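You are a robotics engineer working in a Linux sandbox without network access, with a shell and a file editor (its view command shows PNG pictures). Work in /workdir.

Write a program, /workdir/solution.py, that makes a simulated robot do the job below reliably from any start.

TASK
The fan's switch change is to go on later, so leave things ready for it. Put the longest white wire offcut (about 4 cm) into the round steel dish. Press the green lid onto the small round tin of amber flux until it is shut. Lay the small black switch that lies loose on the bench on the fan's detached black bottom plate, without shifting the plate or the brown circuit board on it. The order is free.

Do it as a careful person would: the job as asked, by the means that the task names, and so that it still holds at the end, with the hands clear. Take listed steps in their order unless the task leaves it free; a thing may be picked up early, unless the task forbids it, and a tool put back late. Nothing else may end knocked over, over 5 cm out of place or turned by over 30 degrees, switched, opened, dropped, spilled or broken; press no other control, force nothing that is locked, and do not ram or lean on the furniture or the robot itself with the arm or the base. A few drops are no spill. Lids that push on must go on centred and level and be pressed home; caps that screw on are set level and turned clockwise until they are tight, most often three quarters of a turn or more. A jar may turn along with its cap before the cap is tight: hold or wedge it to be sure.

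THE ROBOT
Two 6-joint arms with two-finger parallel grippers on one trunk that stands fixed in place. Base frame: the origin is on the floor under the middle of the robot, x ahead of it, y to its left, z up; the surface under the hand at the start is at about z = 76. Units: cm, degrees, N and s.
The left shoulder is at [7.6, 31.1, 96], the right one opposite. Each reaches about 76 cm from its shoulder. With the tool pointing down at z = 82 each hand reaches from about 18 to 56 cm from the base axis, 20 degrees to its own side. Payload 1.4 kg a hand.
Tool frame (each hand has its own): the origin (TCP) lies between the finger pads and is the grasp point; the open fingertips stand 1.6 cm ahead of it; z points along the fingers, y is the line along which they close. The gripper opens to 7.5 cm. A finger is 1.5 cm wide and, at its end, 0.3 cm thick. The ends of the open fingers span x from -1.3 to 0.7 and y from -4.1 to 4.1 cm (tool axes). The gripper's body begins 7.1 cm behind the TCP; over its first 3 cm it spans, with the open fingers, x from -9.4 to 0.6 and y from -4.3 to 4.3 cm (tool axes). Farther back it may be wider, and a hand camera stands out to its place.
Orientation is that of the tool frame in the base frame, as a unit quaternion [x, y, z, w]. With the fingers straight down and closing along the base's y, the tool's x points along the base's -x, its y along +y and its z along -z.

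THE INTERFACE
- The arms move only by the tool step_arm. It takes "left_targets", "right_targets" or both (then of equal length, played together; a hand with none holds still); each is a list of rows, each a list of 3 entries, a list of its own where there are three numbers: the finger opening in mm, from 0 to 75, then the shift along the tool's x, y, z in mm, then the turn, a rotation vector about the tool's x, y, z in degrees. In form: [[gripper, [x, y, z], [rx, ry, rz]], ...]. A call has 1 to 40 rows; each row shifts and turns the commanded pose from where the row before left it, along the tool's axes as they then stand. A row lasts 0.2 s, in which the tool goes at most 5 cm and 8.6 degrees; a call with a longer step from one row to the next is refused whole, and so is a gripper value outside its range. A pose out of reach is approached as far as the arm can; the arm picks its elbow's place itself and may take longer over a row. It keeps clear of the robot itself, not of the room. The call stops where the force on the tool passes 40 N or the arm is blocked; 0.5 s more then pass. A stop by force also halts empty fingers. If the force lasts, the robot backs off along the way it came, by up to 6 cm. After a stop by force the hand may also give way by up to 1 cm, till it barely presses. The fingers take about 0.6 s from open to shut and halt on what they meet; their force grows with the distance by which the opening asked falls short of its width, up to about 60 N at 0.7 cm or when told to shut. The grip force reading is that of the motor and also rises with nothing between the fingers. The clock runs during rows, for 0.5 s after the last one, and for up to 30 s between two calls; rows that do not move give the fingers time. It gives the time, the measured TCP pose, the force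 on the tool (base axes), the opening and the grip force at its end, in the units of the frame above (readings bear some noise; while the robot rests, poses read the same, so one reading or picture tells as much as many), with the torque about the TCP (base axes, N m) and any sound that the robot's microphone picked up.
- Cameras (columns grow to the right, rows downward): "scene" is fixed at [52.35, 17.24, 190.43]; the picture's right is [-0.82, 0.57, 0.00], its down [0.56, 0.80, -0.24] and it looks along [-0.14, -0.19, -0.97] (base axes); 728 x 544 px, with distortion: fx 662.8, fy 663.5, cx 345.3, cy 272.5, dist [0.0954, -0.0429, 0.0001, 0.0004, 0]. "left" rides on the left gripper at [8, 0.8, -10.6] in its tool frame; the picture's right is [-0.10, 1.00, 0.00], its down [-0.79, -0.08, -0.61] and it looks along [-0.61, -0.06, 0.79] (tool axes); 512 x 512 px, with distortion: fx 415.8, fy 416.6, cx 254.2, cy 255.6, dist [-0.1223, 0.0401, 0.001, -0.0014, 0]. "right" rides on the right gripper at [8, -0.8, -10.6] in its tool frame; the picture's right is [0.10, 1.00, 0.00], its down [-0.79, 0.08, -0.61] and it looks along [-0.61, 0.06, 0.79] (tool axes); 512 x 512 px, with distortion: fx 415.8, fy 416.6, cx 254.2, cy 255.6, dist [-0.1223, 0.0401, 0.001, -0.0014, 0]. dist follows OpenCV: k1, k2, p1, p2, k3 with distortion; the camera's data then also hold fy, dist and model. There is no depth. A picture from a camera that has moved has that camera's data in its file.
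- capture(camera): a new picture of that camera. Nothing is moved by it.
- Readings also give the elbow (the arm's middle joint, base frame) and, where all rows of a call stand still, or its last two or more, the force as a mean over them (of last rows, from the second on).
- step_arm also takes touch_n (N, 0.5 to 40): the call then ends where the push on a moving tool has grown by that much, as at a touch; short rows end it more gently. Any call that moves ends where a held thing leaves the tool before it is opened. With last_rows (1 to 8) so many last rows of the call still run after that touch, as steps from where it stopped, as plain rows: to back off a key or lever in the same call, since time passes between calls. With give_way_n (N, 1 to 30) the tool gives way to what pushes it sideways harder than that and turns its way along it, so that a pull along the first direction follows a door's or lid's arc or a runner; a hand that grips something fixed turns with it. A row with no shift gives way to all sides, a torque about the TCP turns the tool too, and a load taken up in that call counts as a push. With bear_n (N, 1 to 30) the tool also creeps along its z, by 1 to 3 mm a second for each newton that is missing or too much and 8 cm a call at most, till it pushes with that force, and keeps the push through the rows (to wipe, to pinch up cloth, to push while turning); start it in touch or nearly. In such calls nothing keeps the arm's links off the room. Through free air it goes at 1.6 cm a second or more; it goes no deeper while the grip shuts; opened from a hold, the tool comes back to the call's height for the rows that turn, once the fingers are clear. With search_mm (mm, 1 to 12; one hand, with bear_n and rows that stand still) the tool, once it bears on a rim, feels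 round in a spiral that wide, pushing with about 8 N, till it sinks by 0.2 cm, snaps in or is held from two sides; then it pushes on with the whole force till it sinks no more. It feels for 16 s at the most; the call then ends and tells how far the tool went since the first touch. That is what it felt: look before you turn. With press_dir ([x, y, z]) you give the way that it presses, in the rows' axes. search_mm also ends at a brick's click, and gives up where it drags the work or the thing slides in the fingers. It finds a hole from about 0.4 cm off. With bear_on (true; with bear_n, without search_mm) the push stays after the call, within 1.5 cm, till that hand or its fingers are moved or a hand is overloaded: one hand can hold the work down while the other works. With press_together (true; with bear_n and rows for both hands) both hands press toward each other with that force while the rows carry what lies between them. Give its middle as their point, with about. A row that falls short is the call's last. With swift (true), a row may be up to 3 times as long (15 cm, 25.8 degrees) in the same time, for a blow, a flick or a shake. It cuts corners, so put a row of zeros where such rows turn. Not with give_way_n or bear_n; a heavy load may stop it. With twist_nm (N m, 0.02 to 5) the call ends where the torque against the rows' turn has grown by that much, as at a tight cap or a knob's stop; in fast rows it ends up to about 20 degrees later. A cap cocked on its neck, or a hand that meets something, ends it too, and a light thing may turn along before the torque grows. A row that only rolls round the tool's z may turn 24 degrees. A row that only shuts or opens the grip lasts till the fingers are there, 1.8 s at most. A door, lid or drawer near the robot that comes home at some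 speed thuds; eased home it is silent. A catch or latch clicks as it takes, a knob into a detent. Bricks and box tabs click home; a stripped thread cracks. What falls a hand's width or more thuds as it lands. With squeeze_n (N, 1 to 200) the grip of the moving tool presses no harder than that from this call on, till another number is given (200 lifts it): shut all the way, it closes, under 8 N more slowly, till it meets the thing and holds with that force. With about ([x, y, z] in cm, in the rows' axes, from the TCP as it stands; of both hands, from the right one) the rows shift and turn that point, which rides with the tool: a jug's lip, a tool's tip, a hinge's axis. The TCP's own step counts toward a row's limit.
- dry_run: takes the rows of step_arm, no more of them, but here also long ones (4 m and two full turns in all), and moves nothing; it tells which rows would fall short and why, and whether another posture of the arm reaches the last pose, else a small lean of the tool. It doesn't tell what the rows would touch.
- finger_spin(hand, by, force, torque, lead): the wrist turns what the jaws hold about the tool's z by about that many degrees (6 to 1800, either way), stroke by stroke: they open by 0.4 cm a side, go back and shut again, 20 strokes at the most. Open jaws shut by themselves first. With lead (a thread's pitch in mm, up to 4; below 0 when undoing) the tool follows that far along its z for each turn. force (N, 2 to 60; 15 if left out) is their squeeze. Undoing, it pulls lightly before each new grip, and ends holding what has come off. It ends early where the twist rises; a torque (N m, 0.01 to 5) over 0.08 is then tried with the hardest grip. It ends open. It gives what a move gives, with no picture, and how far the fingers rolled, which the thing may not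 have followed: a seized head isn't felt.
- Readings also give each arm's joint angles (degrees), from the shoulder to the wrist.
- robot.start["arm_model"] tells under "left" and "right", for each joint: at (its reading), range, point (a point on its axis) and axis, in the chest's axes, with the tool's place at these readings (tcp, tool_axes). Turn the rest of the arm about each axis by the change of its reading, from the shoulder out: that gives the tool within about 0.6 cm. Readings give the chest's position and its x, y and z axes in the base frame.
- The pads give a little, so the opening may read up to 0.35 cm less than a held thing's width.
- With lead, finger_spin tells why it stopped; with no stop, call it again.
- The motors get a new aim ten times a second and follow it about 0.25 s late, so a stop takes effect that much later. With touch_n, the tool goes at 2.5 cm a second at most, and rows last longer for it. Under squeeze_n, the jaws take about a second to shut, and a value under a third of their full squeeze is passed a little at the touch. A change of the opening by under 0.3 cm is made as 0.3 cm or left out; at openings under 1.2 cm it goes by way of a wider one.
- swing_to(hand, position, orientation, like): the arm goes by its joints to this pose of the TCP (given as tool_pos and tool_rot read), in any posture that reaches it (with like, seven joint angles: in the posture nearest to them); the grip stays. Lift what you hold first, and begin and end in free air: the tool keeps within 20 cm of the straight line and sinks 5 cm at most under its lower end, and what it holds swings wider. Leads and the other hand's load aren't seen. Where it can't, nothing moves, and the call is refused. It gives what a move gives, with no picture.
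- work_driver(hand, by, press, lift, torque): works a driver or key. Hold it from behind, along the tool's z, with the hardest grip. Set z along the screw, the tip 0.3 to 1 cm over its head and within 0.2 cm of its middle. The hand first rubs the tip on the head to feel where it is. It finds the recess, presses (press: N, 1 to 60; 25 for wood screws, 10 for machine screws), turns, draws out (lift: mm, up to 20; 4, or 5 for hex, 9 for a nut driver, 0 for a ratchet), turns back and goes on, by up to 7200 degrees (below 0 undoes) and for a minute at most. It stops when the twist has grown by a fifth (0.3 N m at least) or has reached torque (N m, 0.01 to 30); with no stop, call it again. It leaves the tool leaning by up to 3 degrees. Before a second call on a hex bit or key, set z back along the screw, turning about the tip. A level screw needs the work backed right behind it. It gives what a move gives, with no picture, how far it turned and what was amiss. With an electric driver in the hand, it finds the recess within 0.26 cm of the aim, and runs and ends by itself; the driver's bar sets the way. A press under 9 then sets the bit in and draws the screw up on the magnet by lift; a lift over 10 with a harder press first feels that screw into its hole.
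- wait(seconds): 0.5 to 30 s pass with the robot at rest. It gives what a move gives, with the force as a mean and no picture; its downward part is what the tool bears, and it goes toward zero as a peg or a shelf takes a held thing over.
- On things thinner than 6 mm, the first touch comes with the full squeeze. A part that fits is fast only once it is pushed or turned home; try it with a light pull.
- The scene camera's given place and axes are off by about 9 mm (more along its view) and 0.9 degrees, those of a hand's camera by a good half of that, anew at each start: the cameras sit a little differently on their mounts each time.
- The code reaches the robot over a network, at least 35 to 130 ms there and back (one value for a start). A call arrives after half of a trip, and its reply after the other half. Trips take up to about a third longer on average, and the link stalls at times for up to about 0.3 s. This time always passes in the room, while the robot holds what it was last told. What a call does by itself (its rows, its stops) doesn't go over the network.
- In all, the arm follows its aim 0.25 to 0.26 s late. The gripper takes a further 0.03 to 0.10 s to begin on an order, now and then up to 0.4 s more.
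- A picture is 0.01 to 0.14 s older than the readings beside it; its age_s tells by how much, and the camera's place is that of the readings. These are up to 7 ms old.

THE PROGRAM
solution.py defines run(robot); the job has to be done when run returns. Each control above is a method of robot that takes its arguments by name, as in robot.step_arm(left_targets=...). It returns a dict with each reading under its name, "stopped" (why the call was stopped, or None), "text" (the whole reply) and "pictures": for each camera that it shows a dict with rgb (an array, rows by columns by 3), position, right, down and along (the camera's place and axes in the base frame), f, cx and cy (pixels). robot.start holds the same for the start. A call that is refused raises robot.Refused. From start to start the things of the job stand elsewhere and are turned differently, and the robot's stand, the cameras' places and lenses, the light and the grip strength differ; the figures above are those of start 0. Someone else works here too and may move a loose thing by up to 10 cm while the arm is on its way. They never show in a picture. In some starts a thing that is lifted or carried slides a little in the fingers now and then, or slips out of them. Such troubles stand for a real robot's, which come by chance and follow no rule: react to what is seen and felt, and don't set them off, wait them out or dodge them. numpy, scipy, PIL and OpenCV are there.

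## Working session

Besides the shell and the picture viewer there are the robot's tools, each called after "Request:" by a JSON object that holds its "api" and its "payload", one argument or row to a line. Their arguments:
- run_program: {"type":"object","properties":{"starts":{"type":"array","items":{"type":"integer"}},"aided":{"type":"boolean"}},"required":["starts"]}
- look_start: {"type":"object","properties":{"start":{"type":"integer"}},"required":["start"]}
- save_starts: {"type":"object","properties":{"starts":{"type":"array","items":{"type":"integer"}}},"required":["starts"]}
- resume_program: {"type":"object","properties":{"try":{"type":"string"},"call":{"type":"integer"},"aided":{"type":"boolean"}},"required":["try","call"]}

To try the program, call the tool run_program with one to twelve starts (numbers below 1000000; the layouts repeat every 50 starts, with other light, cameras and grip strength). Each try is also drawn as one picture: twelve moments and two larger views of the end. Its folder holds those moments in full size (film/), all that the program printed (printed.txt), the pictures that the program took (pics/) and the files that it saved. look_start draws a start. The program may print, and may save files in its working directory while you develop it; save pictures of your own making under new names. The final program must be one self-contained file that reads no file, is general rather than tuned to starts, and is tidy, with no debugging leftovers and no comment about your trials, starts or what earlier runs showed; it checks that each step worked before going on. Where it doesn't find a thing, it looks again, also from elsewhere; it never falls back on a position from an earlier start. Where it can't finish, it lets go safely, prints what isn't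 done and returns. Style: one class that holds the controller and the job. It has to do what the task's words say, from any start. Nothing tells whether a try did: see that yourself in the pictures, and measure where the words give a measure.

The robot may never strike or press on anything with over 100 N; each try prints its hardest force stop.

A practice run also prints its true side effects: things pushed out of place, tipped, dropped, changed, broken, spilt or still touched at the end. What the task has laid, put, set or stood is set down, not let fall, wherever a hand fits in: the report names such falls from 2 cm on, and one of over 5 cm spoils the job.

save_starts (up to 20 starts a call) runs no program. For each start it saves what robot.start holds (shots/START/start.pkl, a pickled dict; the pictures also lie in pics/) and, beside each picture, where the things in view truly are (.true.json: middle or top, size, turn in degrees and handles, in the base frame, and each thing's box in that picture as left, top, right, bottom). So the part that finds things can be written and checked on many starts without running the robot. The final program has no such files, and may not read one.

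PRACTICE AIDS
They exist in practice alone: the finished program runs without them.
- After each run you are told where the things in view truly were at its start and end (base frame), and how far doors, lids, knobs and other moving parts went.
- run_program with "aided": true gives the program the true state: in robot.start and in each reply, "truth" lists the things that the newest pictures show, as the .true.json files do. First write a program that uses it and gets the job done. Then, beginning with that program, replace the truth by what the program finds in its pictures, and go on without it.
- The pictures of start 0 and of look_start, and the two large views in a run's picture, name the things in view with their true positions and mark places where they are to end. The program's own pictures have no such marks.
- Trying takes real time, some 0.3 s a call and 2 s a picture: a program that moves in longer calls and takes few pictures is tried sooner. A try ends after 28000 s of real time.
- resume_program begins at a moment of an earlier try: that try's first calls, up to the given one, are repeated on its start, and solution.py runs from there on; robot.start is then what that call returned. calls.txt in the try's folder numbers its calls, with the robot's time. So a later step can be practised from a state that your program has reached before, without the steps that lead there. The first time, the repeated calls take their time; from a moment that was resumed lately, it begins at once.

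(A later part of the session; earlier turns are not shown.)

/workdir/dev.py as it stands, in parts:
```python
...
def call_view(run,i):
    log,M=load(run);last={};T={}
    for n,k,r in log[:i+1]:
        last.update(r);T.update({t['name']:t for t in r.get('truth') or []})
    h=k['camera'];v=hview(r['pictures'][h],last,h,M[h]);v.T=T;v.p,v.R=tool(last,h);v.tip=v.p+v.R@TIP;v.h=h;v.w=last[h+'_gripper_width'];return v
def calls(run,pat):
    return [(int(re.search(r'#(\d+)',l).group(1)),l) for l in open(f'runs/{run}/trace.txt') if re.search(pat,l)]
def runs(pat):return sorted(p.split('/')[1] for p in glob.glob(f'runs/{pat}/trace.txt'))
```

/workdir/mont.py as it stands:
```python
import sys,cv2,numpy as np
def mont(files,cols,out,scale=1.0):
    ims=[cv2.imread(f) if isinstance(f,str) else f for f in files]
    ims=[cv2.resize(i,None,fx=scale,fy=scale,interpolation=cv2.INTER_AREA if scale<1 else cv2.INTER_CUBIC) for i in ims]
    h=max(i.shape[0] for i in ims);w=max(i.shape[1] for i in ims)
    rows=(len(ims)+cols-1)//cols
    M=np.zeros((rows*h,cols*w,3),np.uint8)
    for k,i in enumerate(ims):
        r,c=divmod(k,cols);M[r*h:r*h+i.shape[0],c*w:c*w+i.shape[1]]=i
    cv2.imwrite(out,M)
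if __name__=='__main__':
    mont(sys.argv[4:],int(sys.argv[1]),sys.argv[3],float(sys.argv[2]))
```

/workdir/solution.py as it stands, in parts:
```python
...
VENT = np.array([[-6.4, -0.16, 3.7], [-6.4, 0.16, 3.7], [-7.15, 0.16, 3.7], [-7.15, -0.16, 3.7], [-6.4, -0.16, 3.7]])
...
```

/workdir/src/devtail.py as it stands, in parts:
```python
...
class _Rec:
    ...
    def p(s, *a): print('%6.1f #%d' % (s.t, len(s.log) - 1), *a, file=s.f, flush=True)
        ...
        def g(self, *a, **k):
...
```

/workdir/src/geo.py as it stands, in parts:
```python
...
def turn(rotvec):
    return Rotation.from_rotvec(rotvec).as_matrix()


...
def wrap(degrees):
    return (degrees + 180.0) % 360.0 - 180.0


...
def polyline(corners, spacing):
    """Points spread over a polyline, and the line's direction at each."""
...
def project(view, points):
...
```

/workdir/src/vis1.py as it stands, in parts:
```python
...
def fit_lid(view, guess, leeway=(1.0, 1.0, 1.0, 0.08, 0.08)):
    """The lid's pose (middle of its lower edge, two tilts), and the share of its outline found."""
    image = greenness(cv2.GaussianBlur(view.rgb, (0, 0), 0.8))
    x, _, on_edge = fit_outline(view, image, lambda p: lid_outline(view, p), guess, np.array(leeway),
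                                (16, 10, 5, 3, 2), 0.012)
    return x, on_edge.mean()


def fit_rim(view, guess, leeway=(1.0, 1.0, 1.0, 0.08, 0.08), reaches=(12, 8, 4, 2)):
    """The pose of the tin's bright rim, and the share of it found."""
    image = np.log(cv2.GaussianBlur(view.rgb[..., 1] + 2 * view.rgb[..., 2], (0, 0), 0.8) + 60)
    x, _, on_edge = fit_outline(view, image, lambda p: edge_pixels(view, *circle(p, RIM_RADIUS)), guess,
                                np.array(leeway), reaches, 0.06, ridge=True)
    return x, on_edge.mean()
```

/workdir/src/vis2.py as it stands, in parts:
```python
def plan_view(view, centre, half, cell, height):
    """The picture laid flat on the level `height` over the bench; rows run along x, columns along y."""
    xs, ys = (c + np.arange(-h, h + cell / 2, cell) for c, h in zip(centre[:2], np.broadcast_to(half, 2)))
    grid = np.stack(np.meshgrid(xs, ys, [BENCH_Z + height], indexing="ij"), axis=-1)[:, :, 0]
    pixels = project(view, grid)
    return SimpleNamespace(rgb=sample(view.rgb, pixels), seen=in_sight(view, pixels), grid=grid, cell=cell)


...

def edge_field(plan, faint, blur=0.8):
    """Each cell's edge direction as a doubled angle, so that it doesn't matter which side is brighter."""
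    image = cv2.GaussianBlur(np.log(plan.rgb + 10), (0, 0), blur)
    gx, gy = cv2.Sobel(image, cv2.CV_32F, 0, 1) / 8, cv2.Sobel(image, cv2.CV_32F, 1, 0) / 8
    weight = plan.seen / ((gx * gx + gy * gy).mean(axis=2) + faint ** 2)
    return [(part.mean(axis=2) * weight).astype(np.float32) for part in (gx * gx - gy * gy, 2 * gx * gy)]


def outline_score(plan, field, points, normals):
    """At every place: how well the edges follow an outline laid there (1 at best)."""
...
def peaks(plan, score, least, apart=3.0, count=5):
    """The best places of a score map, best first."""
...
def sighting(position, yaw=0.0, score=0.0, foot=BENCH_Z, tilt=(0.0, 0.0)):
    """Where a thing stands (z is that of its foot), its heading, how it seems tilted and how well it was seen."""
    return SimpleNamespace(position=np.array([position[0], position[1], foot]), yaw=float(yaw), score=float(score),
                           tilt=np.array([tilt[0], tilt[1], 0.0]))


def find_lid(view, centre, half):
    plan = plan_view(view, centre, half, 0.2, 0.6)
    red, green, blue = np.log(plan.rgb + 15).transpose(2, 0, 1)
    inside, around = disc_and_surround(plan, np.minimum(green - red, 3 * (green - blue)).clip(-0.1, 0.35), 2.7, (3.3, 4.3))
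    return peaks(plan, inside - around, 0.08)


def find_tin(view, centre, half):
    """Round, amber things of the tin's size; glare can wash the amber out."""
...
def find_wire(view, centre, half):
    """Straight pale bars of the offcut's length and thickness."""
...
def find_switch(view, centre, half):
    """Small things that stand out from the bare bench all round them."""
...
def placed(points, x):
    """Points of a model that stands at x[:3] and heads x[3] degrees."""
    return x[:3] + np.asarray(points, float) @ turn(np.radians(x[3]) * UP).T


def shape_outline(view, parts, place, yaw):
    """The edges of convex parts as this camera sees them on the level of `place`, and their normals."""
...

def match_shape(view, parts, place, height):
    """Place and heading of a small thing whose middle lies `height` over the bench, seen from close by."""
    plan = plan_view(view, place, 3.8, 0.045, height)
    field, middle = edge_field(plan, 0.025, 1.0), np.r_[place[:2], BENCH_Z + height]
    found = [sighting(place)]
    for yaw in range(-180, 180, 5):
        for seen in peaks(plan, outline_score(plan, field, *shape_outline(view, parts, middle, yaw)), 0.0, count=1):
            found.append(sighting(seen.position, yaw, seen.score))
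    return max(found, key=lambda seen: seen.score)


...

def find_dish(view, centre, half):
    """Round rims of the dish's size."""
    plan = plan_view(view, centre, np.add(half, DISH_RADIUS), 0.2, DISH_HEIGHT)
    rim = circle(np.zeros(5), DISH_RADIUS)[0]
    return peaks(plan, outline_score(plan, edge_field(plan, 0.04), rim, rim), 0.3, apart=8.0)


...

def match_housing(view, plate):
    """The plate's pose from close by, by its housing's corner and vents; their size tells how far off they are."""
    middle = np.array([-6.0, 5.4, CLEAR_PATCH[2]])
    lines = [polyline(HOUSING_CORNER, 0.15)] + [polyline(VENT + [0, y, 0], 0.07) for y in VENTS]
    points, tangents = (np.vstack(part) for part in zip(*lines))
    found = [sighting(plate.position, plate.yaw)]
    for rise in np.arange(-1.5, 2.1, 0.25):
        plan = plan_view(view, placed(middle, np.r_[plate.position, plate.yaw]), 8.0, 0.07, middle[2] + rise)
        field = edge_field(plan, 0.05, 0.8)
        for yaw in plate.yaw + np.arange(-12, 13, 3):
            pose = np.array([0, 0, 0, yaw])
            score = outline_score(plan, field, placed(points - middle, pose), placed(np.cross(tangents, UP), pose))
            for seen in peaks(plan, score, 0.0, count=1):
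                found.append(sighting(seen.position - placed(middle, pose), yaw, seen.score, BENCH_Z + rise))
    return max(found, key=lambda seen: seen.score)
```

```bash
cd /workdir && cp -r src src_v1 && cat > src/const.py <<'E'

BENCH_Z = 76.0
UP = np.array([0.0, 0.0, 1.0])
MIRROR = np.array([1.0, -1.0, 1.0])
SIDES = {"left": 1.0, "right": -1.0}

# The hand, in tool axes (y from a finger's inner face): the fingertips, the outline of a finger as the
# hand's camera sees it, and points that span the bulk of a finger and of the camera's underside.
TIP = np.array([0.0, 0.0, 1.6])
FINGER = np.array([[-3.6, 0.06, -2.1], [-0.66, -0.04, 1.45], [0.5, 0.0, 1.6],
                   [0.62, 0.21, 1.59], [0.72, 0.65, -1.25], [0.85, 1.7, -4.0]])
FINGER_BULK = np.array([[x, y, z]
                        for z, back, thick in ((1.6, -0.7, 0.3), (0.2, -1.9, 0.5), (-1.3, -3.1, 0.7),
                                               (-2.7, -4.3, 1.2), (-4.0, -5.6, 1.7), (-7.1, -9.4, 3.0))
                        for x in (back, back / 2, 0.8) for y in (0.0, thick)])
CAMERA_BULK = np.array([[x, y, -8.8] for x in (5.5, 10.3) for y in (-3.0, 0.0, 3.0)])

# The lid's profile (radius, height over its lower edge), the tin's rim, the dish and the offcut.
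LID_PROFILE = np.array([[2.9, 0.0], [2.9, 0.6], [2.74, 0.8]])
RIM_RADIUS, RIM_HEIGHT = 2.65, 1.8
DISH_RADIUS, DISH_HEIGHT, DISH_FLOOR = 7.4, 4.1, 1.5
WIRE_LENGTH, WIRE_RADIUS = 3.7, 0.22
WIRE_PARTS = [np.array([[x * WIRE_LENGTH / 2, y * WIRE_RADIUS, 0.0] for x in (-1, 1) for y in (-1, 1)])]

# The switch (x toward the button, from where it is gripped): body, bright top, flange and button.
# It rests with its button dipped, and its axis SWITCH_MIDDLE over the ground.
SWITCH_PARTS = [np.array([[x, y, z] for x in (-1.08, 0.3) for y in (-0.49, 0.49) for z in (-0.35, 0.44)]),
                np.array([[x, y, 0.42] for x in (-0.88, 0.3) for y in (-0.5, 0.5)]),
                np.array([[x, y, 0.6] for x in (0.33, 0.43) for y in (-0.7, 0.7)]),
                np.array([[x, 0.38 * np.cos(a), 0.38 * np.sin(a)]
                          for x in (1.0, 1.7) for a in np.arange(8) * np.pi / 4])]
SWITCH_DIP, SWITCH_MIDDLE = 16.0, 0.6

# The bottom plate in its own axes (z over the bench): its outline where the fan and the board leave it
# free, lines along the board and across the raised housing, the housing's corner with the three vents
# in it, and the clear patch beside them.
PLATE_OUTLINE = np.array([[x, y, 1.2] for x, y in (
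    (9.8, -3.0), (9.9, 0.0), (9.65, 4.0), (9.05, 8.1), (4.5, 9.55), (0.0, 10.15),
    (-4.5, 9.6), (-9.1, 8.15), (-9.85, 4.0), (-10.15, 0.0), (-9.7, -4.0), (-8.7, -7.0))])
BOARD_LINE = np.array([[2.0, -4.2, 4.2], [-4.0, -9.0, 4.2]])
HOUSING_LINE = np.array([[-3.5, -3.0, 3.7], [-3.5, 6.0, 3.7]])
HOUSING_CORNER = np.array([[-3.0, 7.6, 4.0], [-7.4, 7.6, 4.0], [-7.4, 2.5, 4.0]])
VENTS = [np.array([[x, y + side, 4.0] for x, side in ((-6.4, -0.16), (-6.4, 0.16), (-7.15, 0.16),
                                                      (-7.15, -0.16), (-6.4, -0.16))])
         for y in (6.1, 5.41, 4.72)]
CLEAR_PATCH = np.array([-3.5, 4.6, 4.0])

# Where to look for small and for large things (middle, half sizes), and what the hands keep clear of:
# the robot's front, and the torch and the sockets (how far to the plate's right they begin, how high).
NEAR_AREA = (np.array([39.0, 0.0]), np.array([20.0, 40.0]))
FAR_AREA = (np.array([50.0, 0.0]), np.array([22.0, 36.0]))
ROBOT_FRONT, ROBOT_TOP = 15.5, 91.0
CLUTTER = ((20.5, 5.0), (33.0, 11.5))

PARK = np.array([25.0, 48.0, 98.4])
TRAVEL_HEIGHT = 13.0
SQUEEZE = 15.0
PRESS_FORCE = 30.0
TRIES = 8


E
python3 - <<'E'
def sub(f,a,b,n=1):
    s=open(f).read(); assert a in s,(f,a); open(f,'w').write(s.replace(a,b,n))
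f='src/vis2.py'
sub(f,'''def edge_field(plan, faint, blur=0.8):
    """Each cell's edge direction as a doubled angle, so that it doesn't matter which side is brighter."""
    image = cv2.GaussianBlur(np.log(plan.rgb + 10), (0, 0), blur)
''','''def edge_field(plan, faint, blur=0.8, sharp=False):
    """Each cell's edge direction as a doubled angle, so that it doesn't matter which side is brighter.

    With `sharp`, soft shadows and reflections are left out.
    """
    image = cv2.GaussianBlur(np.log(plan.rgb + 10), (0, 0), blur)
    if sharp:
        image -= cv2.GaussianBlur(image, (0, 0), 4 * blur)
''')
sub(f,'''    """Where a thing stands (z is that of its foot), its heading, how it seems tilted and how well it was seen."""
    return SimpleNamespace(position=np.array([position[0], position[1], foot]), yaw=float(yaw), score=float(score),
                           tilt=np.array([tilt[0], tilt[1], 0.0]))''','''    """Where a thing stands (z is that of its foot), its heading, how well it was seen and how it seems tilted.

    It is `tracked` once a hand camera has seen it from close by.
    """
    return SimpleNamespace(position=np.array([position[0], position[1], foot]), yaw=float(yaw), score=float(score),
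                           tilt=np.array([tilt[0], tilt[1], 0.0]), tracked=False)''')
s=open(f).read()
i=s.index('def match_shape');j=s.index('def find_dish')
s=s[:i]+'''def match_shape(view, parts, middle, half, yaws=range(-180, 180, 5)):
    """Place and heading of a small thing whose middle lies within `half` of this one, seen from close by."""
    plan = plan_view(view, middle, half + 2.0, 0.045, middle[2] - BENCH_Z)
    field = edge_field(plan, 0.02, 1.0, sharp=True)
    within = np.linalg.norm(plan.grid - middle, axis=-1) < half
    found = [sighting(middle)]
    for yaw in yaws:
        score = within * outline_score(plan, field, *shape_outline(view, parts, middle, yaw))
        found += [sighting(seen.position, yaw, seen.score) for seen in peaks(plan, score, 0.0, count=1)]
    return max(found, key=lambda seen: seen.score)


def match_wire(view, foot, half):
    return match_shape(view, WIRE_PARTS, foot + WIRE_RADIUS * UP, half)


def match_switch(view, foot, half, yaws=range(-180, 180, 5)):
    dipped = [part @ turn([0.0, np.radians(SWITCH_DIP), 0.0]).T for part in SWITCH_PARTS]
    return match_shape(view, dipped, foot + SWITCH_MIDDLE * UP, half, yaws)


'''+s[j:]
s=s.replace('[polyline(VENT + [0, y, 0], 0.07) for y in VENTS]','[polyline(vent, 0.07) for vent in VENTS]')
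open(f,'w').write(s+'\n\n')
E
cat > src/vis3.py <<'E'
def spot_wire(view, near, half):
    for seen in find_wire(view, near.position, half + WIRE_LENGTH / 2):
        if seen.score > 0.35 and not (near.tracked and abs(wrap(2 * (seen.yaw - near.yaw))) > 40):
            return seen
    return None


def spot_switch(view, near, half):
    if near.tracked:
        best = match_switch(view, near.position, half, near.yaw + np.arange(-15, 16, 5))
        return best if best.score > 0.3 else None
    places = [seen.position for seen in find_switch(view, near.position, half)[:3]] + [near.position]
    best = max((match_switch(view, place, 2.0) for place in places), key=lambda seen: seen.score)
    return best if best.score > 0.42 else None


def spot_lid(view, near, half):
    places = [near.position] + [seen.position for seen in find_lid(view, near.position, half + 3.0)[:2]]
    x, found = max((fit_lid(view, np.r_[place, 0, 0]) for place in places), key=lambda fit: fit[1])
    return sighting(x, 0.0, found, x[2], x[3:]) if found > 0.6 else None


def spot_tin(view, near, half):
    places = [near.position] + [seen.position for seen in find_tin(view, near.position, half)[:2]]
    x, found = max((fit_rim(view, np.r_[place + RIM_HEIGHT * UP, 0, 0]) for place in places), key=lambda fit: fit[1])
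    return sighting(x, 0.0, found, x[2] - RIM_HEIGHT, x[3:]) if found > 0.3 else None


def spot_dish(view, near, half):
    return next((seen for seen in find_dish(view, near.position, half) if seen.score > 0.36), None)


def spot_plate(view, near, half):
    seen = match_housing(view, near, half)
    return seen if seen.score > 0.45 else None


def kind(find, spot, area, radius, height, hollow=0.0, opening=3.0, width=0.0):
    """How a thing is found from afar and spotted from close by, the room that it takes, and how it is held."""
    return SimpleNamespace(**locals())


KINDS = {"plate": kind(find_plate, spot_plate, FAR_AREA, 10.5, 4.0),
         "dish": kind(find_dish, spot_dish, FAR_AREA, 7.5, DISH_HEIGHT, hollow=5.5),
         "lid": kind(find_lid, spot_lid, NEAR_AREA, 2.9, 0.8, opening=7.5, width=5.8),
         "tin": kind(find_tin, spot_tin, NEAR_AREA, 2.7, RIM_HEIGHT),
         "wire": kind(find_wire, spot_wire, NEAR_AREA, 2.0, 0.4, opening=2.0, width=0.4),
         "switch": kind(find_switch, spot_switch, NEAR_AREA, 1.8, 1.5, opening=3.2, width=1.2)}


E
sed -i 's/def match_housing(view, plate):/def match_housing(view, plate, half):/; s/np.r_\[plate.position, plate.yaw\]), 8.0, 0.07/np.r_[plate.position, plate.yaw]), half + 3.0, 0.07/' src/vis2.py
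cat > t19.py <<'E'
from dev import *
for run in runs('00[89]*'):
  for i,l in calls(run,'seen_at_goal left wire'):
    v=call_view(run,i);T=np.array(v.T['screw dish']['centre']);d=spot_dish(v,sighting(T),4.0)
    print(run,'dish',d and (d.position,round(d.score,2)),'wire %.2f'%match_wire(v,np.r_[T[:2],77.5],3.5).score)
  for i,l in calls(run,'seen_at_goal right switch'):
    v=call_view(run,i);T=np.array(v.T['fan bottom plate']['centre']);p=match_housing(v,sighting(T,22),3.0);g=placed(CLEAR_PATCH,np.r_[p.position,p.yaw])
    s=match_switch(v,g,1.6);W=np.array(v.T['new power switch']['centre'])
    u=SimpleNamespace(**vars(v));u.hidden=v.hidden.copy();s2=match_switch(v,np.r_[W[:2]+(p.position-T)[:2],g[2]],1.0)
    cv2.polylines(u.hidden,[project(v,placed([[-0.8,0,g[2]-75.4],[1.4,0,g[2]-75.4]],np.r_[s2.position,s2.yaw])).astype(np.int32)],False,1.0,50)
    print(run,'   plate %.2f'%p.score,p.position,'switch %.2f'%s.score,s.position-g,s.yaw,v.T['new power switch']['yaw'],'at true %.2f'%s2.score,'masked %.2f'%match_switch(u,g,1.6).score)
  for i,l in calls(run,'sight right plate')[:1]:
    v=call_view(run,i);T=np.array(v.T['fan bottom plate']['centre']);p=match_housing(v,sighting(T,22),3.0);g=placed(CLEAR_PATCH,np.r_[p.position,p.yaw])
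    cv2.polylines(v.hidden,[project(v,v.tip+np.array([[-2,0,-0.6],[2.2,0,-0.6]])@v.R.T).astype(np.int32)],False,1.0,50)
    print(run,'        empty %.2f'%match_switch(v,g,1.6).score)
E
python3 t19.py
```

```text
008_start2 dish (array([56. , 21.6, 76. ]), 0.61) wire 0.22
008_start2    plate 0.61 [ 60.55 -11.14  75.75] switch 0.47 [ 0.31  0.45 -3.75] -155.0 -155.0 at true 0.50 masked 0.09
008_start2         empty 0.11
009_start0 dish (array([55.6, 21.6, 76. ]), 0.58) wire 0.73
009_start0    plate 0.29 [63.87 -9.99 77.25] switch 0.39 [-1.44  0.63 -5.25] 80.0 29.0 at true 0.37 masked 0.34
009_start0         empty 0.23
009_start1 dish (array([57. , 21.2, 76. ]), 0.58) wire 0.74
009_start1    plate 0.27 [ 66.37 -10.47  78.  ] switch 0.30 [ 1.53 -0.14 -6.  ] -80.0 -160.0 at true 0.31 masked 0.18
009_start1         empty 0.13
009_start3 dish (array([56., 27., 76.]), 0.61) wire 0.75
009_start3    plate 0.42 [60.84 -5.33 76.  ] switch 0.28 [ 0.63  1.39 -4.  ] 40.0 29.0 at true 0.40 masked 0.11
009_start3         empty 0.23
009_start4 dish (array([56., 21., 76.]), 0.59) wire 0.68
009_start4         empty 0.11
009_start5 dish (array([60.2, 26.8, 76. ]), 0.61) wire 0.72
009_start5         empty 0.27
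009_start6 dish (array([54.8, 27. , 76. ]), 0.56) wire 0.69
009_start6    plate 0.28 [63.   -0.45 76.25] switch 0.37 [-1.35 -0.59 -4.25] 115.0 30.0 at true 0.14 masked 0.16
009_start6         empty 0.16
009_start7 dish (array([57., 21., 76.]), 0.56) wire 0.80
009_start7    plate 0.39 [ 60.7  -10.33  75.75] switch 0.29 [ 0.58  1.48 -3.75] -140.0 -155.0 at true 0.50 masked 0.07
009_start7         empty 0.15
009_start8 dish (array([56.8, 21.4, 76. ]), 0.53) wire 0.76
009_start8    plate 0.36 [ 66.04 -12.37  77.75] switch 0.29 [-0.68  0.27 -5.75] 95.0 -155.0 at true 0.31 masked 0.11
009_start8         empty 0.19
```

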